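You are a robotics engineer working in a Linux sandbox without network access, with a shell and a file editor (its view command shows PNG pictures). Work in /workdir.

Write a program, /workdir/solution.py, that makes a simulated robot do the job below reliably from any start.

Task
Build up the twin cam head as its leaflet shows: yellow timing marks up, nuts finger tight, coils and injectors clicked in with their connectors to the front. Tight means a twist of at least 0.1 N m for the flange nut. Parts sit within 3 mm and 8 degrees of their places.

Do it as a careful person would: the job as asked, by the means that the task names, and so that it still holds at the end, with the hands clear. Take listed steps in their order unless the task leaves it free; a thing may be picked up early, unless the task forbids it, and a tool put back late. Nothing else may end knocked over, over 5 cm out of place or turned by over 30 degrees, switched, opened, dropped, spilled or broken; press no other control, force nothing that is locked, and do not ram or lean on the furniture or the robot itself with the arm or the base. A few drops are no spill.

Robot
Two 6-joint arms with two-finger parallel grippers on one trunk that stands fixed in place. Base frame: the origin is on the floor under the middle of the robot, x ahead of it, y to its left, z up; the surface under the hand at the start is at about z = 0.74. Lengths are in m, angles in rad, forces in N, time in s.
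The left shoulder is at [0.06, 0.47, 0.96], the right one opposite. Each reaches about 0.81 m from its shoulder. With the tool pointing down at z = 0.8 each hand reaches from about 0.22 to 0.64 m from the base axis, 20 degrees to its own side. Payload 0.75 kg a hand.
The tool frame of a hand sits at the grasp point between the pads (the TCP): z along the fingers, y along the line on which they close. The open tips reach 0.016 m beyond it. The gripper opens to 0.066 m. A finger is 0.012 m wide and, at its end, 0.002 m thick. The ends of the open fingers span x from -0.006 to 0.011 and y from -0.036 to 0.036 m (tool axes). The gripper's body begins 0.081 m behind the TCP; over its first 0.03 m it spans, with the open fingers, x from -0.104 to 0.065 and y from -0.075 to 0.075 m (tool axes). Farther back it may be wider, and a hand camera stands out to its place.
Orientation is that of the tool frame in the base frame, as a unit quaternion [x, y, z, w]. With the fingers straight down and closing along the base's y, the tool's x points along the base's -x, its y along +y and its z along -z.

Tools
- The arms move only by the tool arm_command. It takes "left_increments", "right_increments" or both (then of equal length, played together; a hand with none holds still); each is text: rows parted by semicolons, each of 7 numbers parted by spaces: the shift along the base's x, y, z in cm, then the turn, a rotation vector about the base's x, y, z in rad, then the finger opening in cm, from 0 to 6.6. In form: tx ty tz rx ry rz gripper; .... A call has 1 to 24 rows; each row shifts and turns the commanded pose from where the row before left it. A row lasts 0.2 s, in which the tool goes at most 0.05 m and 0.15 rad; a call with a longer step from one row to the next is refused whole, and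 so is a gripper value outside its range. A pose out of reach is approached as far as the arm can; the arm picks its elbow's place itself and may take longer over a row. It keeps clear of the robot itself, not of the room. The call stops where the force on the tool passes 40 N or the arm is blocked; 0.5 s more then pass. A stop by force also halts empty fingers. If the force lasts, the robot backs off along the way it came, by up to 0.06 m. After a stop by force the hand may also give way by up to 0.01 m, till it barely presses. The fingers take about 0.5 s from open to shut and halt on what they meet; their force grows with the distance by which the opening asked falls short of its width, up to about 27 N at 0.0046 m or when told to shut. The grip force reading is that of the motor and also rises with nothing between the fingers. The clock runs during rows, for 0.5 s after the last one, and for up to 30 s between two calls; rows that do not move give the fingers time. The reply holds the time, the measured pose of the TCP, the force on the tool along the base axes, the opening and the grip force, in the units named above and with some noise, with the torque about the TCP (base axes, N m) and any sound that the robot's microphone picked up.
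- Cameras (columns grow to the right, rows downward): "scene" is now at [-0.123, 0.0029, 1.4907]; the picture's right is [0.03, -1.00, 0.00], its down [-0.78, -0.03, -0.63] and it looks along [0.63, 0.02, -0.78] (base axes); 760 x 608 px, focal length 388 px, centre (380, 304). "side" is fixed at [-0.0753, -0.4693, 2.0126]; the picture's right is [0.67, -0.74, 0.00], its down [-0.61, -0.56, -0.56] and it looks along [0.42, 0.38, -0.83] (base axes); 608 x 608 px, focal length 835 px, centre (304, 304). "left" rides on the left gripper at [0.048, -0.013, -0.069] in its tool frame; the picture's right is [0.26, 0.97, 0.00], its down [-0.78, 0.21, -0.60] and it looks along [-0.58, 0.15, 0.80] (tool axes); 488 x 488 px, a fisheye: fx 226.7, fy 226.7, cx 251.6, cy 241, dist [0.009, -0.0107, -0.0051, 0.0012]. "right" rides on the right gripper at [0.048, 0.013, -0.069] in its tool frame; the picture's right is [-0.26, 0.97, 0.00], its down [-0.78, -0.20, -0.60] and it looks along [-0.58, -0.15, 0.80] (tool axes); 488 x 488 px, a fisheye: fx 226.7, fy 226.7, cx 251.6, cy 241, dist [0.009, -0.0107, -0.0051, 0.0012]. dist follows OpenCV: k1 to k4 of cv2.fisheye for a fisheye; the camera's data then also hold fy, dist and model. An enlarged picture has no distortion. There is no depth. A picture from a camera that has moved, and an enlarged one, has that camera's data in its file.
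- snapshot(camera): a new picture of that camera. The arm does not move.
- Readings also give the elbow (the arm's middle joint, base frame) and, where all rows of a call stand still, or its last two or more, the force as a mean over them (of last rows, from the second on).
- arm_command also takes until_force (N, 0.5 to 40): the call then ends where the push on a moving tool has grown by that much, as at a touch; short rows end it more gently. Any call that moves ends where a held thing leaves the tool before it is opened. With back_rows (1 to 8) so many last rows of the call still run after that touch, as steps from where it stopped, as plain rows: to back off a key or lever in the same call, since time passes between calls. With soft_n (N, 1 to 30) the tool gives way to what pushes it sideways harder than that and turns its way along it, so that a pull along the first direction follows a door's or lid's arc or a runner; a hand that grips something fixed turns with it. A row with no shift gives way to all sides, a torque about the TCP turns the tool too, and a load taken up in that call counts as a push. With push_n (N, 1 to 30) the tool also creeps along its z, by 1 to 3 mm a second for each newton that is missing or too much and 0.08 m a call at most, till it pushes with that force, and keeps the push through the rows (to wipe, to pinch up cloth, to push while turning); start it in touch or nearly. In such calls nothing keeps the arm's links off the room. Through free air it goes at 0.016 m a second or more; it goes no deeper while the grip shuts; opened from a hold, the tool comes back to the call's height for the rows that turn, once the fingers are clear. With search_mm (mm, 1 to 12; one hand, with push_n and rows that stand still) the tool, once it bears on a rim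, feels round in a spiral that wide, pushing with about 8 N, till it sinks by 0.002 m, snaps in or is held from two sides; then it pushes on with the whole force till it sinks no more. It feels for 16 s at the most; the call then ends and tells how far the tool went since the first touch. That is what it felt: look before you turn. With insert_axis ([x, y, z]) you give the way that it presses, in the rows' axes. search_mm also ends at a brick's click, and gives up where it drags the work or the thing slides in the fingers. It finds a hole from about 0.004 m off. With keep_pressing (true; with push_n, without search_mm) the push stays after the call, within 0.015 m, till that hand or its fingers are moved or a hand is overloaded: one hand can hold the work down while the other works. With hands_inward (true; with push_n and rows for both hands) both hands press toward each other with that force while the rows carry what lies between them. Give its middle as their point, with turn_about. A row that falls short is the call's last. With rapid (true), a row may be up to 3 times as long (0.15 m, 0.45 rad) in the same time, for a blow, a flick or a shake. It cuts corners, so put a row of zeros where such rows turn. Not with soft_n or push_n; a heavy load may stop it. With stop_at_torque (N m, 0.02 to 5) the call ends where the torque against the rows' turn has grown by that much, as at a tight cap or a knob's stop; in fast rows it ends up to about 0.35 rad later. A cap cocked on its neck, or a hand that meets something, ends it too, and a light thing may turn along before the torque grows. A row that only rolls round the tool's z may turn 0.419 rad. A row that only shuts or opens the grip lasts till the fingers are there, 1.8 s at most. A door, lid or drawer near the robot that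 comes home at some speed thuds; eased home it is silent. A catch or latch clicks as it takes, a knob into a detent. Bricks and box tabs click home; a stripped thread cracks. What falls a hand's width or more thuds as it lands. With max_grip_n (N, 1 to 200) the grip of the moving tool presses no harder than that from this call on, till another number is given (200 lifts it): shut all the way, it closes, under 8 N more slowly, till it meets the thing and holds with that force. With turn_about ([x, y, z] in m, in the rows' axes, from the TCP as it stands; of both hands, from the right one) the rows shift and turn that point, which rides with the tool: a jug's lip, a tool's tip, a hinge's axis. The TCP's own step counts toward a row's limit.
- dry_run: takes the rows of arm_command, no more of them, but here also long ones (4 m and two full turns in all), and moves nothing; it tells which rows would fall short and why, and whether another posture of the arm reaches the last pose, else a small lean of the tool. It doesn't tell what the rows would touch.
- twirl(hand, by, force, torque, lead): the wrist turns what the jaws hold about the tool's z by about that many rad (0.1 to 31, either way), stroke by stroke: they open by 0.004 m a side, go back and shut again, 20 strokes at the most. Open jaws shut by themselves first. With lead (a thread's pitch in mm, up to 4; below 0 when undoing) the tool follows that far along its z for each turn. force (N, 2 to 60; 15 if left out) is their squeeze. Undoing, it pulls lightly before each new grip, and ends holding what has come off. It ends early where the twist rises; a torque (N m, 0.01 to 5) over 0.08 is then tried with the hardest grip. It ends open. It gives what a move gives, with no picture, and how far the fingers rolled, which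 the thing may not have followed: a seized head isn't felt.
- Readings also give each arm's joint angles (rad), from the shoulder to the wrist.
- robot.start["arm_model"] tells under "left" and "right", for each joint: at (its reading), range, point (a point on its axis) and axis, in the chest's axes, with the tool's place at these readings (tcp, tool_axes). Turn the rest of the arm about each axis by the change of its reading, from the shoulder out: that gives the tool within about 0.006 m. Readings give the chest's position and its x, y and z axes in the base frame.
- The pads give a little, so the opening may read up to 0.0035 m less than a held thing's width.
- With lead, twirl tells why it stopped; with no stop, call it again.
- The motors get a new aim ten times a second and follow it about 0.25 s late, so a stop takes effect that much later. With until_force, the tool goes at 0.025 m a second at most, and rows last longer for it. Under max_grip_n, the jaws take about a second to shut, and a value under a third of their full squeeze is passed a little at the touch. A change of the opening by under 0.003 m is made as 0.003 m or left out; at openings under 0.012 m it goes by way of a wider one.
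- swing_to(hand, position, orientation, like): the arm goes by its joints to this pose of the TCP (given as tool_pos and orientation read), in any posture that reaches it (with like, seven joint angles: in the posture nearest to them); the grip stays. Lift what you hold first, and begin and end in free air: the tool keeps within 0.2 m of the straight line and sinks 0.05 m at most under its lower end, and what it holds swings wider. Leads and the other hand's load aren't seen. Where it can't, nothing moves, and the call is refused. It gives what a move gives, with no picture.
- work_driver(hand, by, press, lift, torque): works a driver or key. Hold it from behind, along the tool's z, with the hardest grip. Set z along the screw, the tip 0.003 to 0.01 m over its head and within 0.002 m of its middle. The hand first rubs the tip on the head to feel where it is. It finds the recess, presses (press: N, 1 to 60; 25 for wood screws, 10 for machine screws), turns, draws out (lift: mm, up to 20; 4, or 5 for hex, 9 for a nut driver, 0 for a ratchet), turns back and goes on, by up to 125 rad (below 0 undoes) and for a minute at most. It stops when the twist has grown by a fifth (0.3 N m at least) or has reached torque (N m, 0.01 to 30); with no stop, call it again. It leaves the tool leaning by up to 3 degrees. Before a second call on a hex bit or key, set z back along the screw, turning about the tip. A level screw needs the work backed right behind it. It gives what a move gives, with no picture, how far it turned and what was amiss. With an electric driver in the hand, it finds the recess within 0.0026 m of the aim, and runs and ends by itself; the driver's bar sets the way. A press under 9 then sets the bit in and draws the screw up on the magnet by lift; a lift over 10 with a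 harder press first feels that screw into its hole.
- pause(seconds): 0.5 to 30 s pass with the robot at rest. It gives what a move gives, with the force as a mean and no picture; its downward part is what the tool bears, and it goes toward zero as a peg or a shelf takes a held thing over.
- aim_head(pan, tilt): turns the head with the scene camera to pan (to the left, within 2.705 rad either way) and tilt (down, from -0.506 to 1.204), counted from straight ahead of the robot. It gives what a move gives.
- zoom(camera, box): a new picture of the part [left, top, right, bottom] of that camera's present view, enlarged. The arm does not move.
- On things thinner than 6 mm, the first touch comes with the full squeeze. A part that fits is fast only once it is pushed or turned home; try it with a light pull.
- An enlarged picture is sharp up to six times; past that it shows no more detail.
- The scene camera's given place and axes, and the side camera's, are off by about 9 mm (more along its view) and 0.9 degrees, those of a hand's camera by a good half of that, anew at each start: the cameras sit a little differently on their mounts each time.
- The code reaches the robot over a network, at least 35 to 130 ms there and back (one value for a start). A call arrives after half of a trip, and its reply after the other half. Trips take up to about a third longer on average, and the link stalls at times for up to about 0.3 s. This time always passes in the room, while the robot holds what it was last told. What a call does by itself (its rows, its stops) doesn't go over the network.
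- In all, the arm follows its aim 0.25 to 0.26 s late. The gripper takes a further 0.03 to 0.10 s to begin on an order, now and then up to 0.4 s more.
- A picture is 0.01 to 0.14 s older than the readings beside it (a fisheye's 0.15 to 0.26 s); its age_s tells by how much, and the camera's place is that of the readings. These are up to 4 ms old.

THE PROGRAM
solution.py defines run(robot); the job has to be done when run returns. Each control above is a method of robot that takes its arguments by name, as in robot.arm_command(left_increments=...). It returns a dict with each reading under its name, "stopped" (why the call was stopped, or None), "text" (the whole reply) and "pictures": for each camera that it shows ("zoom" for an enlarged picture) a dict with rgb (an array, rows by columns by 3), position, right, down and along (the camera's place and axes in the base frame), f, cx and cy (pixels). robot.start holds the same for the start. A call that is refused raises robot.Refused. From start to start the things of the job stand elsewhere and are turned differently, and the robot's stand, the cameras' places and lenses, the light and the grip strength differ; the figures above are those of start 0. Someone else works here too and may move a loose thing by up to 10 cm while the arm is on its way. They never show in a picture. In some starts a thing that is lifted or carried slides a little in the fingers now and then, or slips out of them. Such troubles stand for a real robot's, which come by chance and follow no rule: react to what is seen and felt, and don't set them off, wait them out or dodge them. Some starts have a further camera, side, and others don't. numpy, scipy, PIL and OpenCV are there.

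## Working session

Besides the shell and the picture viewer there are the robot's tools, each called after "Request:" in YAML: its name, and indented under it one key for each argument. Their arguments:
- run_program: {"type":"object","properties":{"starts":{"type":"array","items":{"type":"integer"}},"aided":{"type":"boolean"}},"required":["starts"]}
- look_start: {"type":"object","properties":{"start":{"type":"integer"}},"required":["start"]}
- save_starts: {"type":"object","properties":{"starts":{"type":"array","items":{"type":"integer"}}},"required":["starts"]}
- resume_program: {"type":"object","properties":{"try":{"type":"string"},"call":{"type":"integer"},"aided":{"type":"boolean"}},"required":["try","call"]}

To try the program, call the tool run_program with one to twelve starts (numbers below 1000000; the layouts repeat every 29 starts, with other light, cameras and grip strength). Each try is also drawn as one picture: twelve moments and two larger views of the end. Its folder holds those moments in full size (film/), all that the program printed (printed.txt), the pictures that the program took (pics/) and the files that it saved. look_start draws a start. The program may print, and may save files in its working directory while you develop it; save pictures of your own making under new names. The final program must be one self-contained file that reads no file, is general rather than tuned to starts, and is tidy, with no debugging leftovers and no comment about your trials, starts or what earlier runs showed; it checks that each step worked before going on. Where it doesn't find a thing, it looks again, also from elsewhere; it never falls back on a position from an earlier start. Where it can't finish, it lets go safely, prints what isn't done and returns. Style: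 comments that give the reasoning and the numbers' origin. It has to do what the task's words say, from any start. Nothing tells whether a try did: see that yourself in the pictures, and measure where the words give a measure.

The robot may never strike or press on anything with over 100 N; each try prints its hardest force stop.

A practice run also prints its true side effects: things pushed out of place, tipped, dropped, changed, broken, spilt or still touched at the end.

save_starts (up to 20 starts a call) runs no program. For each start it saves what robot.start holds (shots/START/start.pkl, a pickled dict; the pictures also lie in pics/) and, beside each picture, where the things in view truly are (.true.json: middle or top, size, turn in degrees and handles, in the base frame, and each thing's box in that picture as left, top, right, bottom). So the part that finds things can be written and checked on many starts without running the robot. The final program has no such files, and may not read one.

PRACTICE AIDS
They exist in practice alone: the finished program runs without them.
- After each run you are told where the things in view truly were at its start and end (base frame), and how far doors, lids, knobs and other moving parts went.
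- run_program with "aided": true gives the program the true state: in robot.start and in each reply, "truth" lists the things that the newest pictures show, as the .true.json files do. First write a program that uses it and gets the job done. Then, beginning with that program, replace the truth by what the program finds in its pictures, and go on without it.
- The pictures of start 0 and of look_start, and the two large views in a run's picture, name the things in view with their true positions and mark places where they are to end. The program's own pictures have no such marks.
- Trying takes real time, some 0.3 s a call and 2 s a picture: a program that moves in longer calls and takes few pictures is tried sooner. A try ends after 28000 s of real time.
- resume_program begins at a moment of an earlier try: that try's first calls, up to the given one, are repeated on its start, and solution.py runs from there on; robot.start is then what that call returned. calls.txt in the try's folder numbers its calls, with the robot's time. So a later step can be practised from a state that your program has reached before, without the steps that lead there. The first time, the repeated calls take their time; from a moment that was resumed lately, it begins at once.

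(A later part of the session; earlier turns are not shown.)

```bash
cd /workdir && cat src/h_parts.py src/g_plan.py src/f_look.py
```

```text
# ---------------------------------------------------------------- the loose parts

def hold(point, tilt, azimuth=0.0):
    """The hand's pose with the lowest spot of its pads at that point."""
    return pose(point, aim(azimuth * DEG, tilt * DEG)) @ shift(x=-4 * np.clip(tilt / 25, -1, 1))


def spins(count):
    return [turn(2 * np.pi * k / count * Z) for k in range(count)]


def tipped(*degrees, axis=X):
    return [turn(angle * DEG * axis) for angle in degrees]


def flip(z):
    """End for end, about that height."""
    return shift(z=2 * z) @ turn(np.pi * Y)


class Part(Body):
    """A loose thing, with the grasps (poses of the hand in its frame) to fetch it and to fit it."""

    turns = spins(1)        # those that leave it looking the same
    axis = Z                # about which it may roll when it lies on its side
    weight = 0.0            # in N, where the joints feel it
    height = 0.0            # of the middle of its top over its origin
    pitch = 0.0             # by which its y rises when it lies on the bench
    stage_yaw = 0.0         # how it is put down for the left hand
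    lying = (2, 2, 0.3, 0.003, 0.003, 0.05)        # doubts about its pose before it is picked up
    gripped = (1, 0.5, 1, 0.02, 0.04, 0.03)        # and in the fingers
    plain = 0.6             # the least share of its edges that shows when it is there
    fetch = []
    # For when it has fallen: the turns that lay it down, its rolls about its length that look much alike,
    # the leans (in degrees) at which it may be let go, and the height at which it is then gripped.
    falls, rolls, leans, waist = [], spins(1), (0,), 0.0
    slants = []             # the turns with which it may lean on something
    swerve = 360            # the range of turns on the bench, in degrees, in which it is then looked for
    narrower = 0            # by how much less than to take it the fingers open to put it down
    socket = None           # its place in the stand, if it can't stand on the bench
    placed = False          # whether it has been let go at its seat
    fallen = False          # whether it has dropped or toppled since it was last seen
    askew = False           # whether it rests on something else than the flat bench

    def __init__(self, T=np.eye(4), parent=None):
        super().__init__(self.name, T, self.shape, parent)
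        points = self.shape.rows[:, :3]
        self.middle = (points.min(0) + points.max(0)) / 2
        self.reach = np.linalg.norm(points - self.middle, axis=1).max()
        self.home = self.world      # where it was last picked up
        self.origin = self.centre   # where its middle was at first
        self.before = None          # the last overview in which it lay there
        self.misses = []            # where a hand has come for it in vain

    @property
    def centre(self):
        return apply(self.world, self.middle)

    @property
    def top(self):
        return apply(self.world, self.height * Z)

    def on_bench(self, T, spot=(0, 0)):
        """Turned like T, with its middle over that spot and its lowest corner on the bench."""
        T = shift(*spot, 0) @ shift(*-apply(T, self.middle)) @ T
        return shift(z=BENCH - apply(T, self.shape.corners)[:, 2].min()) @ T

    def missed(self):
        """How often a hand has come in vain to where it is now believed to lie."""
        return sum(np.linalg.norm(self.centre - place) < 15 for place in self.misses)

    def attitudes(self):
        """The ways in which it may have come to rest, each as poses at all turns on the bench, and whether it
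        then leans on something.  The turns are so close that its ends are off by under 2 mm."""
        step = min(15, 200 / self.reach)
        upright = standing(step, self.swerve, self.on_bench(turn(azimuth_of(self.T) * Z) @ turn(self.pitch * X)))
        return [(upright, False)] * (self.socket is None) + [
            (standing(step, 360, self.on_bench(T)), askew) for turns, askew in ((self.falls, False), (self.slants, True)) for T in turns]

    def doubts(self, eye):
        """How far it may lie from its believed pose.  Off the bench, the scene camera's eye has left its distance open."""
        raised = self.T[2, 3] - self.on_bench(self.T)[2, 3] > 4 and np.linalg.norm(self.centre - self.origin) > 15
        if lean_of(self.T) < 0.3 and not (self.askew or raised):
            return as_covariance(self.lying)
        ray = np.r_[unit(eye - self.centre) @ self.T[:3, :3], 0, 0, 0] * (8 if self.askew or raised else 0)
        return level_doubts(self.T, 2.5, 0.08, 0.5 + self.reach / 80, 0.1 if self.askew else 0.03, 0.1 * self.axis) + np.outer(ray, ray)

    def ground(self, view):
        """A picture tells little of distance: a pose that reaches into the bench is drawn back along the line of sight."""
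        deep, ray = BENCH - 1 - apply(self.T, self.shape.corners)[:, 2].min(), view.camera.world[:3, 3] - self.centre
        self.T = shift(*ray / ray[2] * max(deep, 0)) @ self.T

    def agrees(self, view):
        """Whether its colours in this view fit its pose."""
        return True

    def keel(self, grasp):
        """The frame, in its own, whose y is the axis about which this grasp can right it."""
        return turn(azimuth_of(grasp) * Z)

    def righting_grasps(self):
        """Fingers closing level across its waist, at any tilt."""
        up = self.T[2, :3]
        frames = spins(12) if abs(up[2]) > 0.9 else [turn(np.arctan2(up[1], up[0]) * Z) @ S for S in spins(2)]
        return [frame @ pose(self.waist * Z, aim(0, tilt * DEG)) @ shift(z=self.widths[0] / 8)
                for frame in frames for tilt in range(-176, 180, 6)]


class Tappet(Part):
    name, shape, turns, widths, opening = "tappet", tappet_shape(), spins(24), (27.9,), 38
    height = TAPPET_HEIGHT
    lying, gripped, plain = (1.5, 1.5, 0.3, 0.005, 0.005, 0.001), (1, 1, 1, 0.04, 0.04, 0.001), 0.55
    falls, rolls, leans, waist = tipped(90), [np.eye(4), flip(12)], (0, 10, 20, 90), 12.0
    slants, swerve = tipped(20, 45, 70), 15
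    fetch = [hold((0, 0, 12), tilt) for tilt in (0, 10, 20, 30)]
    fit = [hold((0, 0, 15), tilt) for tilt in range(10, 46, 5)]


def shaft_grasp(tilt, lean, way):
    """Across the coloured band, the fingers tipped round the shaft and leaning that way along it."""
    along = unit((np.tan(tilt * DEG), way * np.tan(lean * DEG), -1))
    closing = way * unit(np.cross(Y, along))
    return pose((0, 2, 0), np.c_[np.cross(closing, along), closing, along]) @ shift(z=7)


class Camshaft(Part):
    name, shape, widths, opening, weight = "camshaft", camshaft_shape(), (21,), 34, 6.0
    height, axis = 10.5, Y
    pitch = 4 * DEG         # it lies on its sprocket and its last cam
    rolls, leans, swerve = [turn(angle * DEG * Y) for angle in range(0, 360, 20)], range(0, 121, 10), 100
    slants = tipped(-12, 16)
    lying, gripped, plain = (2, 2, 1, 0.01, 0.08, 0.02), (1, 1, 1, 0.04, 0.04, 0.02), 0.55
    fetch = [shaft_grasp(tilt, lean, 1) for tilt in (46, 41, 36) for lean in (0, 5, 10)]
    fit = [shaft_grasp(tilt, lean, -1) for tilt in (40, 36, 32, 28) for lean in (0, 5, 10)]

    def agrees(self, view):
        """Whether the timing mark is at its place.  It is the sprocket's one bright tooth, 12 degrees wide;
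        the others only glint.  Glare may bleach it, so its hue is no help."""
        angles = np.arange(-180, 180, 2) * DEG
        radials = np.c_[np.sin(angles), 0 * angles, np.cos(angles)]
        rim = apply(self.world, 122 * Y + 29 * radials)
        pixels = view.project(rim)
        facing = np.sum(unit(view.camera.world[:3, 3] - rim) * (radials @ self.world[:3, :3].T), 1) * view.contains(pixels)
        bright = minimum_filter1d(view.colours(pixels)[:, :2].mean(1) * (facing > 0.35), 4, mode="wrap")
        if bright.max() > 100:
            return bright[np.abs(angles) < 14 * DEG].max() > 0.9 * bright.max()
        return facing[angles == 0][0] < 0.55

    def keel(self, grasp):
        return np.eye(4)

    def righting_grasps(self):
        return [turn(tilt * DEG * Y) @ shaft_grasp(0, lean, way) for tilt in range(0, 360, 6) for lean in (0, 15) for way in (-1, 1)]


class Bridge(Part):
    name, shape, turns, widths, opening, weight = "bridge", bridge_shape(), spins(2), (18,), 32, 1.0
    height, stage_yaw, axis = BRIDGE_HEIGHT, -30 * DEG, np.zeros(3)
    lying, gripped, plain = (2.5, 2.5, 0.5, 0.003, 0.003, 0.03), (1, 0.5, 1, 0.02, 0.04, 0.015), 0.7
    fetch = [hold((x, 0, 6), tilt) for x in (0, 20, -20) for tilt in (0, 10, 20, 30)]
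    fit = [hold((x, 0, 8), tilt) for x in (0, -10, -20) for tilt in range(10, 47, 6)]
    rolls = [shift(z=9) @ turn(k * 90 * DEG * X) @ shift(z=-9) for k in range(4)]
    # Its section is square, so from 35 degrees it drops back; the lower finger then has little room.
    leans, narrower, swerve = (0, 35, 90, 125, 180), 8, 180
    slants = tipped(12, 28, axis=Y)

    def keel(self, grasp):
        return turn(90 * DEG * Z)

    def righting_grasps(self):
        return [roll @ S @ hold((x, 0, 7), tilt) for roll in self.rolls for S in self.turns
                for x in (0, 24, -24, 68, -68) for tilt in (0, 15, 30)]


def nut_grasp(tilt):
    return hold((tilt / 28, 0, 4.5), tilt)


class Nut(Part):
    name, shape, turns, widths, opening = "nut", nut_shape(), spins(6), (NUT_FLATS, 15), 26
    height, stage_yaw = NUT_HEIGHT, -30 * DEG
    # The camera sees a held nut edge on, which tells less of its distance and tilt than is known from the grasp.
    lying, gripped, plain = (2, 2, 0.3, 0.003, 0.003, 0.1), (0.3, 0.4, 1, 0.008, 0.005, 0.02), 0.55
    falls, rolls, leans, waist = tipped(100, 180), spins(12)[:2], (0, 10, 20, 30, 100), 7.0
    slants, swerve = tipped(30, 65, 140), 60
    fetch = [hold((0, 0, 5.5), tilt) for tilt in (0, 10, 20, 30)]


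class Injector(Part):
    name, shape, widths, opening = "injector", injector_shape(), (17.4,), 28
    lying, gripped = (1.5, 1.5, 1, 0.02, 0.02, 0.05), (1, 0.5, 1, 0.03, 0.03, 0.03)
    length, depth = INJECTOR_LENGTH, 16.0       # how deep its tip goes in
    falls, rolls, leans, waist = tipped(90, -90), [S @ F for S in spins(8) for F in (np.eye(4), flip(-29))], (0, 90), -43.0
    slants = tipped(70, 110, 50, 130, 25)
    # With steeper fingers the camera would miss its tip.
    fit = [hold((0, 0, -25), tilt, azimuth) for azimuth in (0, -12, 12) for tilt in range(25, 46, 5)]


class Coil(Part):
    name, shape, widths, opening = "coil", coil_shape(), (21, 29.5), 43
    lying, gripped = Injector.lying, Injector.gripped
    length, depth = COIL_LENGTH, 59.5
    falls, rolls, leans, waist = tipped(88), spins(8), (0, 88), -58.0
    slants = tipped(72, 104, 54, 122, 30)
    fit = [hold((0, 0, -14), tilt) for tilt in range(25, 51, 5)]


# ---------------------------------------------------------------- room for the hand

BENCH = 740.0
NEAREST, FARTHEST = 200.0, 740.0    # the hands reach the bench between these x


def box_points(xs, ys, zs, step=15):
    lines = [np.linspace(a, b, int(abs(b - a) / step) + 2) for a, b in (xs, ys, zs)]
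    points = np.array(list(itertools.product(*lines)))
    return points[np.any((points == points.min(0)) | (points == points.max(0)), 1)]


def hand_points(arm, opening):
    """Points on the hand's skin: the fingers, their rail, the fisheye and the bracket opposite."""
    points = []
    for side, back in itertools.product((-1, 1), (0, 4, 8, 13, 19, 26, 34, 43, 52, 65, 80)):
        front, rear = 5.2 + 0.193 * back, -5.2 - 0.339 * back
        for x, y in itertools.product(np.linspace(front, rear, 4), (0.094 * back, 0.8 + 0.488 * back)):
            points.append((x, side * (opening / 2 + y), -back))
    lens = arm.camera.T[1, 3]
    return np.vstack([points, box_points((-45, 22), (-75, 75), (-130, -96)), box_points((-110, -45), (-30, 30), (-150, -96)),
                      box_points((30, 54), (lens - 14, lens + 14), (-96, -78)), box_points((22, 60), (lens - 20, lens + 20), (-125, -96))])


def skin(body):
    """Points on a body's edges, round faces and corners, in its parent's frame."""
    rows = body.shape.rows
    round_rows = rows[rows[:, 7] > 0]
    rings = [polygon(r[:3], r[7], 6, r[3:6]) for r in round_rows]
    return apply(body.T, np.vstack([rows[rows[:, 7] == 0, :3], *rings, *body.shape.corners]))


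def clearance(points, bodies, most=30.0, bench=True):
    """The least distance from these points to the bodies and the bench."""
    least = min(most, points[:, 2].min() - BENCH) if bench else most
    for body in bodies:
        local = apply(inv(body.world), points)
        low, high = local.min(0), local.max(0)
        for normals, offsets, middle, radius in body.shape.solids:
            if np.linalg.norm(middle - np.clip(middle, low, high)) < radius + least:
                least = min(least, (local @ normals.T - offsets).max(1).min())
    return least


def posture(arm, hand):
    """The joints for this pose of the hand, with the elbow up and the wrist bent down."""
    away = hand[:3, 3] - arm.kinematics.shoulder
    waist = np.arctan2(away[1], away[0]) * arm.kinematics.axes[0][2]
    roll = wrap(np.arctan2(away[1], away[0]) - np.arctan2(-hand[0, 1], hand[1, 1])) * arm.kinematics.axes[0][2]
    return arm.joints_for(hand, np.array([waist, 0.4, 1.4, 0, 0.9, roll]))


def ease(arm, hand):
    """How comfortably the arm reaches a pose: 1 well, 0 barely, less not at all.  A stretched elbow
    and a straight wrist both blow up the scatter of the commands, and the robot keeps the wrist
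    (215 mm behind the fingertips) out of the 170 mm in front of its trunk."""
    q = posture(arm, hand)
    if q is None:
        return -1.0
    return min((q[2] - 0.35) / 0.45, (q[4] - 0.15) / 0.35, (2.3 - abs(q[3])) / 0.5, (2.85 - abs(q[5])) / 0.4,
               (arm.kinematics.high[1] - 0.05 - q[1]) / 0.1, (apply(hand, -215 * Z)[0] - 175) / 30, 1.0)


def within_reach(arm, hand):
    """This pose, tipped about the fingertips as little as makes it easy to reach."""
    away = hand[:3, 3] - arm.kinematics.shoulder
    axis = unit(np.cross(away, Z))
    poses = [moved(hand, np.r_[0, 0, 0, axis * angle * DEG]) for angle in (0, 3, -3, 6, -6, 10, -10, 15, -15, 21, -21, 28, -28)]
    return next((T for T in poses if ease(arm, T) > 0.2), hand)


def poses_along(*stops):
    """Poses on the straight ways from stop to stop, 15 mm or 0.1 rad apart at most."""
    for a, b in zip(stops, stops[1:]):
        way = difference(b, a)
        for s in np.linspace(0, 1, int(np.linalg.norm(way[:3]) / 15 + np.linalg.norm(way[3:]) / 0.1) + 2):
            yield moved(a, way * s)


def travel(arm, goal, obstacles):
    """Up, across and down to the goal, no higher than clears the obstacles.  Where the wrist would
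    come straight on the way, the hand is tipped."""
    def clear(*stops):
        return all(clearance(apply(T, points), obstacles) > 12 for T in poses_along(*stops))

    points = hand_points(arm, max(arm.width, arm.opening))
    if arm.held:
        points = np.vstack([points, skin(arm.held)])
    start, obstacles = arm.hand.T, [b for b in obstacles if b is not arm.held]
    for height in np.arange(min(start[2, 3], goal[2, 3]), 1100, 15):
        stops = [within_reach(arm, shift(z=height - T[2, 3]) @ T) if T[2, 3] < height else T for T in (start, goal)]
        if clear(*stops):
            hardest = min(poses_along(*stops), key=lambda T: ease(arm, T))
            if ease(arm, hardest) < min(0.05, *(ease(arm, T) for T in stops)) - 0.05:
                stops.insert(1, within_reach(arm, hardest))
            if len(stops) == 2 or clear(*stops):
                break
    arm.go(*[T for T in stops if T is not start and T is not goal], goal)


def find_camera_mount(arm):
    """Find the hand's camera from how it sees its own fingers at three openings."""
    shots = []
    for opening in (66, 40, 20):
        arm.grip(opening)
        picture = arm.robot.zoom(camera=arm.side, box=[130, 130, 370, 370])["pictures"]["zoom"]
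        shots.append((View(picture, arm.camera), [Body("finger", f.T, f.shape, arm.hand) for f in arm.fingers]))
    # The given place of the camera lies some 5 mm too near the fingertips, and up to 10 mm off that.
    steps = [shift(*s) for s in itertools.product(np.arange(-12, 12.1, 1.5), np.arange(-12, 12.1, 1.5), range(-8, 19, 2))]
    motions = arm.hand.T @ np.array(steps) @ inv(arm.hand.T)
    best = steps[np.argmax(sum(sweep(view, fingers, motions, 4) for view, fingers in shots))]
    arm.camera.T = inv(best) @ arm.camera.T
    fit = Fit(dict(shots), None, {arm.camera: [3, 3, 3] + [0.5 * DEG] * 3}, doubts=(10, 8, 6, 4, 3, 2, 1.5, 1, 1))
    return fit


def sight(arm, marks, view):
    """Find the hand from its camera's view of things whose places are known."""
    believed, doubt = arm.hand.T, arm.calibration.doubt(arm.q)
    obstacles = arm.fingers + [arm.held] * bool(arm.held)
    if Fit([view], marks, {}, obstacles, (1,)).votes()[1] < 60:     # too little of them is in view
        return None
    spread = np.sqrt(np.trace(doubt[:3, :3]))
    for widen in (1, 2, 4):
        arm.hand.T = believed
        if spread * widen > 1.8:
            cast_about(view, marks, arm.hand, doubt * widen ** 2, obstacles, tries=3000 + widen)
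        fit = Fit([view], marks, {arm.hand: doubt * (3 * widen) ** 2}, obstacles, (5, 4, 3, 2, 1.5, 1, 1), {arm.hand: believed})
        if fit.quality() > 0.55:
            return fit
    arm.hand.T = believed
    return None


def likeliest(view, part, doubts, obstacles):
    """Fit a part to a hand's picture.  Where it shows poorly, other guesses get their chance: a wider
    search, other turns of a hexagon, other distances of a held part.  Returns the winning guess and its doubts."""
    guesses, spreads = [(part.T, doubts), (part.T, 9 * doubts)], np.sqrt(np.diag(doubts))
    if spreads[5] > 0.2:
        guesses[1:] = [(part.T @ turn(angle * DEG * Z), doubts) for angle in (-20, 20)]
    if part.parent and spreads[0] > 0.5:
        ray = unit(apply(part.T, part.middle) - view.camera.T[:3, 3])
        guesses += [(shift(*ray * far) @ part.T, doubts) for far in (-3, 3, -6, 6)]
    best = (-1.0,)
    for k, (T, spread) in enumerate(guesses):
        part.T = T
        cast_about(view, [part], part, spread, obstacles, blurs=(6, 4, 2), tries=1200)
        quality = Fit([view], [part], {part: spread}, obstacles, (4, 3, 2, 1.5, 1), {part: T}).quality()
        log('   guess', k, '%.2f' % quality)
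        best = max(best, (quality - 0.06 * (k > 0), part.T, T, spread), key=lambda b: b[0])
        if quality > 0.7:
            break
    part.T = best[1]
    return best[2:]
```

```bash
cd /workdir && cat src/d_kin.py src/e_arm.py
```

```text
# ---------------------------------------------------------------- kinematics

JOINTS = [0, 1, 3, 4, 5, 6]     # the readings list seven joints, of which this arm has six
DOWN = np.diag([-1.0, 1.0, -1.0])


def aim(azimuth, tilt=0.0):
    """Fingers closing level, tipped from straight down towards the azimuth."""
    return rot(azimuth * Z) @ rot(-tilt * Y) @ DOWN


def azimuth_of(hand):
    return np.arctan2(-hand[0, 1], hand[1, 1])


class Kinematics:
    def __init__(self, model, chest):
        self.at = np.array(model["at"])[JOINTS]
        self.low, self.high = np.array(model["range"])[JOINTS].T
        self.points = apply(chest, np.array(model["point"])[JOINTS] * 1000)
        self.axes = unit(np.array(model["axis"])[JOINTS]) @ chest[:3, :3].T
        self.crosses = np.array([np.cross(axis, np.eye(3)).T for axis in self.axes])
        self.tool = chest @ pose(np.array(model["tcp"]) * 1000, squared(np.array(model["tool_axes"]).T))
        self.shoulder = self.points[1]

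    def bearing(self, point):
        return np.arctan2(*(point - self.shoulder)[1::-1])

    def chain(self, q):
        """The tool's pose at these joint angles, and a point on each joint's axis and its direction."""
        T, points, axes = np.eye(4), [], []
        for point, axis, K, angle in zip(self.points, self.axes, self.crosses, q - self.at):
            points.append(apply(T, point))
            axes.append(T[:3, :3] @ axis)
            R = np.eye(3) + np.sin(angle) * K + (1 - np.cos(angle)) * K @ K
            T = T @ pose(point - R @ point, R)
        return T @ self.tool, np.array(points), np.array(axes)

    def forward(self, q):
        return self.chain(q)[0]

    def jacobian(self, q):
        T, points, axes = self.chain(q)
        return T, np.hstack([np.cross(axes, T[:3, 3] - points), axes]).T

    def inverse(self, goal, q):
        """Joint angles near q that reach the goal, or None."""
        q, weight = np.array(q, float), np.array([1, 1, 1, 200, 200, 200.0])
        for _ in range(60):
            T, J = self.jacobian(q)
            miss, J = weight * difference(goal, T), J * weight[:, None]
            if np.abs(miss).max() < 0.005:
                return q if np.all((q > self.low) & (q < self.high)) else None
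            step = np.linalg.solve(J.T @ J + np.eye(6) * (0.01 + np.linalg.norm(miss)), J.T @ miss)
            q += step / max(1, np.abs(step).max() / 0.4)
        return None


class Calibration:
    """Where the hand truly is at given joint readings.  Nearly all of the error lies in the six
    joints' zeros, the arm's foot and the gripper's seat; these are learnt from the hand's pictures.

    The hand's frame lies midway between the middles of the fingertips, with the tool's axes."""

    DOUBTS = np.r_[np.array([2, 1.5, 2, 4, 3, 3]) * DEG, 13, 13, 5, np.array([0.4, 0.4, 1.2]) * DEG,
                   5, 5, 5, np.full(3, 1.2 * DEG)]
    REST = as_covariance([0.4] * 3 + [0.2 * DEG] * 3)      # what these 18 numbers leave unexplained
    TIPS = shift(5.5, 0, 15.5)

    def __init__(self, kinematics):
        self.kinematics = kinematics
        self.errors, self.covariance = np.zeros(18), np.diag(self.DOUBTS ** 2)
        self.sightings = []

    def parts(self):
        middle = pose((550, 0, 850))        # turning the foot about the work keeps its errors apart
        return middle @ from_six(self.errors[6:12]) @ inv(middle), self.TIPS @ from_six(self.errors[12:])

    def predict(self, q):
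        """The hand's pose, and how it changes (in its own axes) with each of the errors."""
        foot, seat = self.parts()
        tool, points, axes = self.kinematics.chain(q + self.errors[:6])
        T = foot @ tool @ seat
        points = apply(foot, np.vstack([points, [(550, 0, 850)] * 3]))
        axes = np.vstack([axes @ foot[:3, :3].T, np.eye(3)])
        R = T[:3, :3]
        turns = np.hstack([np.cross(axes, T[:3, 3] - points) @ R, axes @ R])
        return T, np.vstack([turns[:6], np.hstack([R, np.zeros((3, 3))]), turns[6:], np.eye(6)]).T

    def joints_for(self, hand, near):
        foot, seat = self.parts()
        q = self.kinematics.inverse(inv(foot) @ hand @ inv(seat), near + self.errors[:6])
        return None if q is None else q - self.errors[:6]

    def doubt(self, q):
        slopes = self.predict(q)[1]
        return slopes @ self.covariance @ slopes.T + self.REST

    def learn(self, q, hand, covariance):
        if len(self.sightings) >= 60:       # the most alike one goes, so that many postures keep their say
            del self.sightings[np.argmin([np.linalg.norm(s[0] - q) for s in self.sightings])]
        self.sightings.append((q, hand, np.linalg.inv(covariance + self.REST)))
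        for k in range(4 if len(self.sightings) < 8 else 1):
            normal, pull = np.diag(self.DOUBTS ** -2.0), -self.errors / self.DOUBTS ** 2
            for q, hand, weight in self.sightings:
                T, slopes = self.predict(q)
                miss = to_six(inv(T) @ hand)
                if k or len(self.sightings) >= 8:       # a picture that was misread loses its say
                    weight = weight / (1 + miss @ weight @ miss / 20)
                normal += slopes.T @ weight @ slopes
                pull += slopes.T @ weight @ miss
            self.covariance = np.linalg.inv(normal)
            self.errors = self.errors + self.covariance @ pull


class Trouble(Exception):
    """A step did not work out."""


class Drive:
    """The command of an arm's joints, and where it leaves them.

    Each joint is a spring with dry friction: it rests until its command has crossed a band whose
    middle is offset by the arm's weight.  The numbers come from a few hundred small test moves."""

    STIFFNESS = np.array([43, 265, 227, 37, 37, 10.4]) * 1000.0     # N mm per rad
    # The sag per mm of lever of the elbow, the wrist and the tool; the friction grows with it.
    SAG = np.array([[0, 13.7, 0, 0, 0, 0], [0, 24, 24.7, 0, 0, 0], [0, 12.3, 12.7, 0, 17, 0]]) * 1e-6
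    BAND, GROWTH = np.array([4.6, 1.4, 4.7, 1.7, 1.4, 5]) / 1000, np.array([0, 0.565, 0.33, 0, 0.4, 0])
    # Every shift lands a little off.  So does every turn, and that error stays till the next turn.
    SHIFT_SCATTER, TURN_SCATTER = 0.35, 0.003

    def __init__(self, kinematics, q):
        self.kinematics, self.load = kinematics, 0.0
        self.stray, self.scale = np.zeros(3), np.ones(6)
        self.covariance = np.diag(np.r_[np.zeros(9), 0.2, 0.05, 0.1, 0.2, 0.2, 0.1] ** 2)      # command, stray, scale
        self.lose(q)

    def slack(self, q):
        """The middle and the half width of each joint's band."""
        T, points, axes = self.kinematics.chain(q)
        levers = [np.sum(axes * np.cross(p - points, -Z), 1) for p in (points[2], points[4], T[:3, 3])]
        sag = -np.sum(self.SAG * levers, 0) - self.load * levers[2] / self.STIFFNESS
        return sag, (self.BAND + self.GROWTH * np.abs(sag)) * self.scale

    def strain(self, q):
        """The torque of the arm's weight and its load on the shoulder, in N m."""
        return -self.slack(q)[0][1] * self.STIFFNESS[1] / 1000

    def to_joints(self, q):
        return np.linalg.inv(self.kinematics.jacobian(q)[1])

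    def lead(self, q):
        """How far each joint's command lies from the middle of its band."""
        return self.command + self.to_joints(q)[:, 3:] @ self.stray - q - self.slack(q)[0]

    def forget(self, part, covariance):
        self.covariance[part], self.covariance[:, part] = 0, 0
        self.covariance[part, part] = covariance

    def lose(self, q):
        """The robot has changed the command by itself."""
        sag, band = self.slack(q)
        self.command = q + sag
        self.forget(slice(6), np.diag((2 * band + 0.005) ** 2))

    def carry(self, load, q):
        before = self.slack(q)[0]
        self.load = load
        self.covariance[:6, :6] += np.diag((0.3 * (self.slack(q)[0] - before)) ** 2)

    def sent(self, command, turned):
        self.covariance[:6, :6] += np.diag(0.0002 ** 2 + (0.003 * (command - self.command)) ** 2)
        self.command = command
        if turned:
            self.stray = np.zeros(3)
            self.forget(slice(6, 9), np.eye(3) * self.TURN_SCATTER ** 2)

    def learn(self, q, ways):
        """In free air every joint rests within its band, and one that has just crept along a known
        way (1 or -1) rests at its edge."""
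        band, to_joints, lead = self.slack(q)[1], self.to_joints(q), self.lead(q)
        ways = np.where((ways == 0) & (np.abs(lead) > band), np.sign(lead), ways)
        used = np.flatnonzero(ways)
        slopes = np.c_[np.eye(6), to_joints[:, 3:], -np.diag(ways * band / self.scale)][used]
        noise = self.SHIFT_SCATTER ** 2 * to_joints[used, :3] @ to_joints[used, :3].T + 0.001 ** 2 * np.eye(len(used))
        gain = self.covariance @ slopes.T @ np.linalg.inv(slopes @ self.covariance @ slopes.T + noise)
        change = gain @ (ways * band - lead)[used]
        self.covariance -= gain @ slopes @ self.covariance
        self.command, self.stray = self.command + change[:6], self.stray + change[6:9]
        self.scale = np.clip(self.scale + change[9:], 0.6, 1.5)


class Arm:
    """One arm with its gripper and camera."""

    def __init__(self, robot, side):
        self.robot, self.side, start = robot, side, robot.start
        chest = pose(np.array(start["chest position"]) * 1000, squared(np.array(start["chest axes"]).T))
        self.kinematics = Kinematics(start["arm_model"][side], chest)
        self.calibration = Calibration(self.kinematics)
        self.hand = Body("hand", np.eye(4))
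        self.fingers = [Body("finger", np.eye(4), finger_shape(s), self.hand) for s in (-1, 1)]
        self.rest, self.rest_at = np.zeros(6), np.zeros(3)
        self.heard = ""         # the sounds since this was last cleared
        self.read(start)
        self.drive = Drive(self.kinematics, self.q)
        seen = start["pictures"][side]
        self.camera = Body("camera", inv(self.hand.T) @ camera_pose(seen), parent=self.hand)
        self.opening = min(self.width, 66.0)
        self.held = None
        self.random = np.random.default_rng(0)

    # -- where it is

    def read(self, reply):
        side = self.side
        self.reply = reply
        self.heard += str(reply.get("heard") or "")
        self.width = reply[side + "_gripper_width"] * 1000
        self.force = np.array(reply[side + "_force"], float)
        for s, finger in zip((-1, 1), self.fingers):
            finger.T = shift(0, s * self.width / 2, 0)
        # The joint readings come in steps of 0.1 degree; the tool's position is ten times finer.
        q = np.array(reply[side + "_joint angles"])[JOINTS]
        tool = pose(np.array(reply[side + "_tool_pos"]) * 1000, Rotation.from_quat(reply[side + "_orientation"]).as_matrix())
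        T, J = self.kinematics.jacobian(q)
        weighted = J.T * np.repeat([(0.0006 / 0.08) ** 2, 1], 3)
        self.q = q + np.linalg.solve(weighted @ J + np.eye(6), weighted @ difference(tool, T))
        T = self.calibration.predict(self.q)[0]
        self.hand.T = T @ from_six(self.rest_near(T))

    def rest_near(self, T):
        """What the last picture showed beyond the calibration holds only near where it was taken."""
        return self.rest * np.exp(-(np.linalg.norm(T[:3, 3] - self.rest_at) / 120) ** 2)

    def seen(self, covariance):
        """A picture has just put the hand where it truly is."""
        if covariance is not None:
            self.calibration.learn(self.q, self.hand.T.copy(), covariance)
        self.rest = to_six(inv(self.calibration.predict(self.q)[0]) @ self.hand.T)
        self.rest_at = self.hand.T[:3, 3].copy()

    def joints_for(self, hand, near=None):
        return self.calibration.joints_for(hand @ inv(from_six(self.rest_near(hand))), self.q if near is None else near)

    # -- moving

    def play(self, steps, command, hold=2, opening=None, **options):
        """Send these steps of the commanded pose, which end at that command of the joints.  Given
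        an opening, the fingers go there first."""
        rows = [np.r_[s[:3] / 10, s[3:]] for s in steps] + [np.zeros(6)] * hold
        if opening is not None:
            self.opening, rows = opening, [np.zeros(6)] + rows
        short = False
        for first in range(0, len(rows), 24):
            text = ";".join(" ".join(f"{v:.5f}" for v in (*row, self.opening / 10)) for row in rows[first:first + 24])
            self.read(self.robot.arm_command(**{self.side + "_increments": text}, **options))
            if self.held and self.width < min(self.held.widths) - 4.5:
                self.lost()
            if self.reply["stopped"]:
                log('   STOPPED', self.reply["stopped"], self.force)
                self.drive.lose(self.q)
                return False
            short |= "out of reach" in self.reply["text"]
        self.drive.sent(command, np.abs(rows)[:, 3:].sum() > 0.01)
        if short:
            log('   SHORT')
            self.drive.lose(self.q)
        return True

    def lost(self):
        part, self.held = self.held, None
        part.attach(None)
        log('   LOST', part.name, six(to_six(part.T)), self.reply["stopped"], self.reply.get("heard"), 't', self.reply['t'])
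        if not part.placed:         # it lies about where it came from, or else below
            near = np.linalg.norm((part.T - part.home)[:2, 3]) < 60
            part.T, part.fallen = part.home if near else part.on_bench(part.T, part.centre[:2]), True
        self.drive.carry(0.0, self.q)
        self.drive.lose(self.q)
        raise Trouble(f"the {part.name} slipped out of the fingers")

    def steps_through(self, commands, longest=49):
        poses = [self.kinematics.forward(c) for c in commands]
        steps = []
        for before, after in zip(poses, poses[1:]):
            step = difference(after, before)
            n = int(max(np.linalg.norm(step[:3]) / longest, np.linalg.norm(step[3:]) / 0.148)) + 1
            steps += [step / n] * n
        return steps

    def spared(self, poses):
        """Under a camshaft the shoulder stalls when it has to rise against more than 10.4 N m.  Beyond
        9.8 N m it is kept from rising, and the elbow and wrist do the lifting by rolling the shaft."""
        def rolled(angle):
            return T @ self.held.T @ turn(angle * Y) @ inv(self.held.T)

        def shoulder(angle):
            found = self.joints_for(rolled(angle), q)
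            return np.inf if found is None else found[1]

        q, roll, result = self.q, 0.0, []
        for k, T in enumerate(poses + poses[-1:] * 30):
            spare = 9.8 - self.drive.strain(q)
            if k >= len(poses) and (roll == 0 or spare < 0):
                break
            highest = q[1] - (0.008 + 0.016 * spare) * (spare > 0)
            low, roll = max(0.0, roll - 0.06), roll + 0.3
            if shoulder(low) >= highest:
                roll = low
            while roll - low > 1e-5:
                middle = (low + roll) / 2
                low, roll = (low, middle) if shoulder(middle) >= highest else (middle, roll)
            result.append(rolled(roll))
            q = self.joints_for(result[-1], q)
            if q is None:
                break
        return result

    def follow(self, poses, free=True, push=np.zeros(6), longest=49, **options):
        """Take the hand through these poses, one a row, with a steady push (N and N mm) if asked.
        Each joint's slack is taken up as it sets off or turns back."""
        drive, path = self.drive, [self.q]
        commands, lead = [drive.command], drive.lead(self.q)
        poses = self.spared(poses) if drive.load > 3 else poses
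        for T in poses:
            q = self.joints_for(T, path[-1])
            if q is None and T is not poses[-1]:        # as when it sets off from the very end of its reach
                continue
            if q is None or np.abs(q - path[-1]).max() > 0.9:
                raise Trouble(f"the {self.side} arm does not reach {T[:3, 3].round()}")
            sag, band = drive.slack(q)
            lead = np.clip(np.clip(lead, -band, band) + band * (q - path[-1]) / 0.001, -band, band)
            commands.append(q + sag + lead + self.kinematics.jacobian(q)[1].T @ push / drive.STIFFNESS)
            path.append(q)
        done = self.play(self.steps_through(commands, longest), commands[-1], **options)
        if free and not done:
            raise Trouble(f"the {self.side} arm was stopped on its way")
        if free:                # a fast joint overshoots its edge
            gentle = np.abs(np.diff(path, axis=0)).max() < 0.03
            drive.learn(self.q, np.sign(lead) * (gentle & (np.sign(lead) * (self.q - path[0]) > 0.003) & (np.abs(lead) >= band)))
        return done

    def go(self, *goals, pace=30.0, **options):
        """Straight from goal to goal at so many mm a row, easing in and out.  Under a load a jerk
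        shows as a force, and the stop that follows would let the arm sag, so it goes slower then."""
        poses, before, pace = [], self.hand.T, min(pace, 13 if self.drive.load else pace)
        for goal in goals:
            way = difference(goal, before)
            rows = max(np.linalg.norm(way[:3]) / pace, np.linalg.norm(way[3:]) / min(0.11, pace / 150))
            n = int(np.ceil(rows + 1.5)) if rows > 0.3 else 1
            pacing = np.minimum(np.minimum(np.arange(n, 0, -1) / 3, np.arange(1, n + 1) / 2), 1)
            poses += [moved(before, way * s) for s in np.cumsum(pacing) / pacing.sum()]
            before = goal
        return self.follow(poses, longest=49 if self.drive.load > 3 else min(49, 1.6 * pace), **options)

    def orbit(self, start, point, angle, drop=0.0, **options):
        """Swing the hand from that pose round the vertical through a point."""
        n = int(abs(angle) / 0.125) + 2
        pacing = np.minimum(np.minimum(np.arange(n, 0, -1), np.arange(1, n + 1)) / 2, 1)
        return self.follow([shift(z=-drop * s) @ about(point, angle * s) @ start for s in np.cumsum(pacing) / pacing.sum()], **options)

    def slide(self, points, by, upright=0.5, pace=6.0, free=True, **options):
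        """Shift these points of the hand by rows that don't turn, as they land the most precisely.
        Each row is the one of many that is expected to miss least, given the scatter and the slack;
        a miss in height counts `upright` times as much as one across."""
        drive, points = self.drive, np.reshape(points, (-1, 3))
        by = np.broadcast_to(by, points.shape)
        n = max(1, int(np.ceil(np.linalg.norm(by.mean(0)) / pace)))
        q, before, command, lead, steps = self.q, self.q, drive.command, drive.lead(self.q), []
        start = apply(self.calibration.predict(q)[0], points)
        band, to_joints = drive.slack(q)[1], drive.to_joints(q)
        errors = self.random.multivariate_normal(np.zeros(9), drive.covariance[:9, :9], 24, check_valid="ignore")
        scatter = errors[:, :6] + np.c_[self.random.normal(0, drive.SHIFT_SCATTER, (24, 3)), errors[:, 6:]] @ to_joints.T
        scatter = np.vstack([scatter, -scatter])[:, None]
        weights = np.tile((1, 1, upright), len(points)) / np.sqrt(len(points))
        for k in range(1, n + 1):
            T, slopes = self.calibration.predict(q)
            wanted = start + by * k / n - apply(T, points)
            effect = np.vstack([T[:3, :3] @ (slopes[:3, :6] + np.cross(slopes[3:, :6].T, p).T) for p in points])
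            to_joints, step = drive.to_joints(command)[:, :3], wanted.mean(0)
            for spread in (8, 3, 1.2, 0.5):
                tries = np.vstack([step, step + self.random.normal(0, spread, (200, 3))])
                total = lead + scatter + tries @ to_joints.T
                misses = ((total - np.clip(total, -band, band)) @ effect.T - wanted.ravel()) * weights
                step = tries[np.argmin(np.sum(misses ** 2, 2).mean(0) + 0.001 * np.sum((tries - wanted.mean(0)) ** 2, 1))]
            total = lead + to_joints @ step
            lead = np.clip(total, -band, band)
            q = q + total - lead
            command = self.kinematics.inverse(shift(*step) @ self.kinematics.forward(command), command)
            if command is None:
                raise Trouble(f"the {self.side} arm is at the end of its reach")
            steps.append(np.r_[step, 0, 0, 0])
        done = self.play(steps, command, **options)
        note(slide=(by.mean(0), (apply(self.calibration.predict(q)[0], points) - start).mean(0), (apply(self.calibration.predict(self.q)[0], points) - start).mean(0), free))
        if done and free:
            drive.learn(self.q, np.sign(self.q - before) * (np.abs(self.q - before) > 0.002))
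        return done

    def sink(self, points, goals, within, above=0.0, back=Z, tries=10):
        """Bring these points of the hand down to a little above their goals and that near across.
        The way is corrected while going down, since joints that keep their way are the most exact."""
        for _ in range(tries):
            misses = np.reshape(goals - apply(self.hand.T, points), (-1, 3))
            across = misses - np.outer(misses @ back, back)
            height, off = -np.max(misses @ back) - above, np.linalg.norm(across.mean(0))
            if off < within and -1.0 < height < 1.3:
                return True
            rise = -max(height * 0.6, min(height, 2.5)) if height > 0.5 else 0.5 - height + 2.5 * (off > within)
            if not self.slide(points, across + rise * back):
                break
        return False

    def press(self, point, down, round=0.0, over=None):
        """Push down at a point of the hand with so many N, and sideways in a circle with so many.  Given
        a pose, the hand is drawn back over it.  A plain shift would skid outwards, as the wrist gives way
        more than the shoulder; and of what the shoulder and elbow are asked, four fifths arrive."""
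        q = self.q if over is None else self.joints_for(shift(z=self.hand.T[2, 3] - over[2, 3]) @ over)
        q = self.q if q is None else q
        drive, (T, J) = self.drive, self.kinematics.jacobian(q)
        (sag, band), lever = drive.slack(q), apply(self.hand.T, point) - self.hand.T[:3, 3] + T[:3, :3] @ Calibration.TIPS[:3, 3]
        angles = np.arange(9) * np.pi / 4 if round else []
        commands = [drive.command]
        for force in [(0, 0, -down / 2), *[(round * np.cos(a), round * np.sin(a), -down) for a in angles], (0, 0, -down)]:
            spring = J.T @ np.r_[force, np.cross(lever, force)] / drive.STIFFNESS / (1, 0.8, 0.8, 1, 1, 1)
            commands.append(q + sag + spring + np.clip(5 * spring, -band, band))
        return self.play(self.steps_through(commands), commands[-1])

    def snap_in(self, point, forces):
        """Push down harder and harder till a snap is heard, then ease off."""
        start = self.hand.T
        for force in forces:
            if "snap" not in self.heard:
                self.press(point, force, over=start)
                log('   press', force, six(difference(self.hand.T, start)), self.force, self.heard)
        self.press(point, 1, over=start)

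    def bear(self, load):
        """Stand still with the joints' springs carrying so many N at the fingers, and no more."""
        self.drive.carry(load, self.q)
        commands = [self.drive.command, self.q + self.drive.slack(self.q)[0]]
        return self.play(self.steps_through(commands), commands[-1])

    def grip(self, opening, **options):
        return self.play([], self.drive.command, opening=opening, **options)

    # -- looking

    def snapshot(self):
        """The picture is a quarter of a second old, so the arm must have come to rest first."""
        self.read(self.robot.pause(seconds=0.5))
        return View(self.robot.snapshot(camera=self.side)["pictures"][self.side], self.camera)

    def zoom(self, view, middle, span):
        return zoom(self.robot, self.side, view, middle, span)


def camera_pose(picture):
    axes = np.array([picture["right"], picture["down"], picture["along"]]).T
    return pose(np.array(picture["position"]) * 1000, squared(axes))


def zoom(robot, name, view, middle, span):
    """An enlarged picture, so many pixels of the view wide, round that pixel."""
    half = np.array([1, view.size[1] / view.size[0]]) * span / 2
    middle = np.clip(middle, half, view.size - half)
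    box = [float(v) for v in np.r_[middle - half, middle + half]]
    return View(robot.zoom(camera=name, box=box)["pictures"]["zoom"], view.camera)
```

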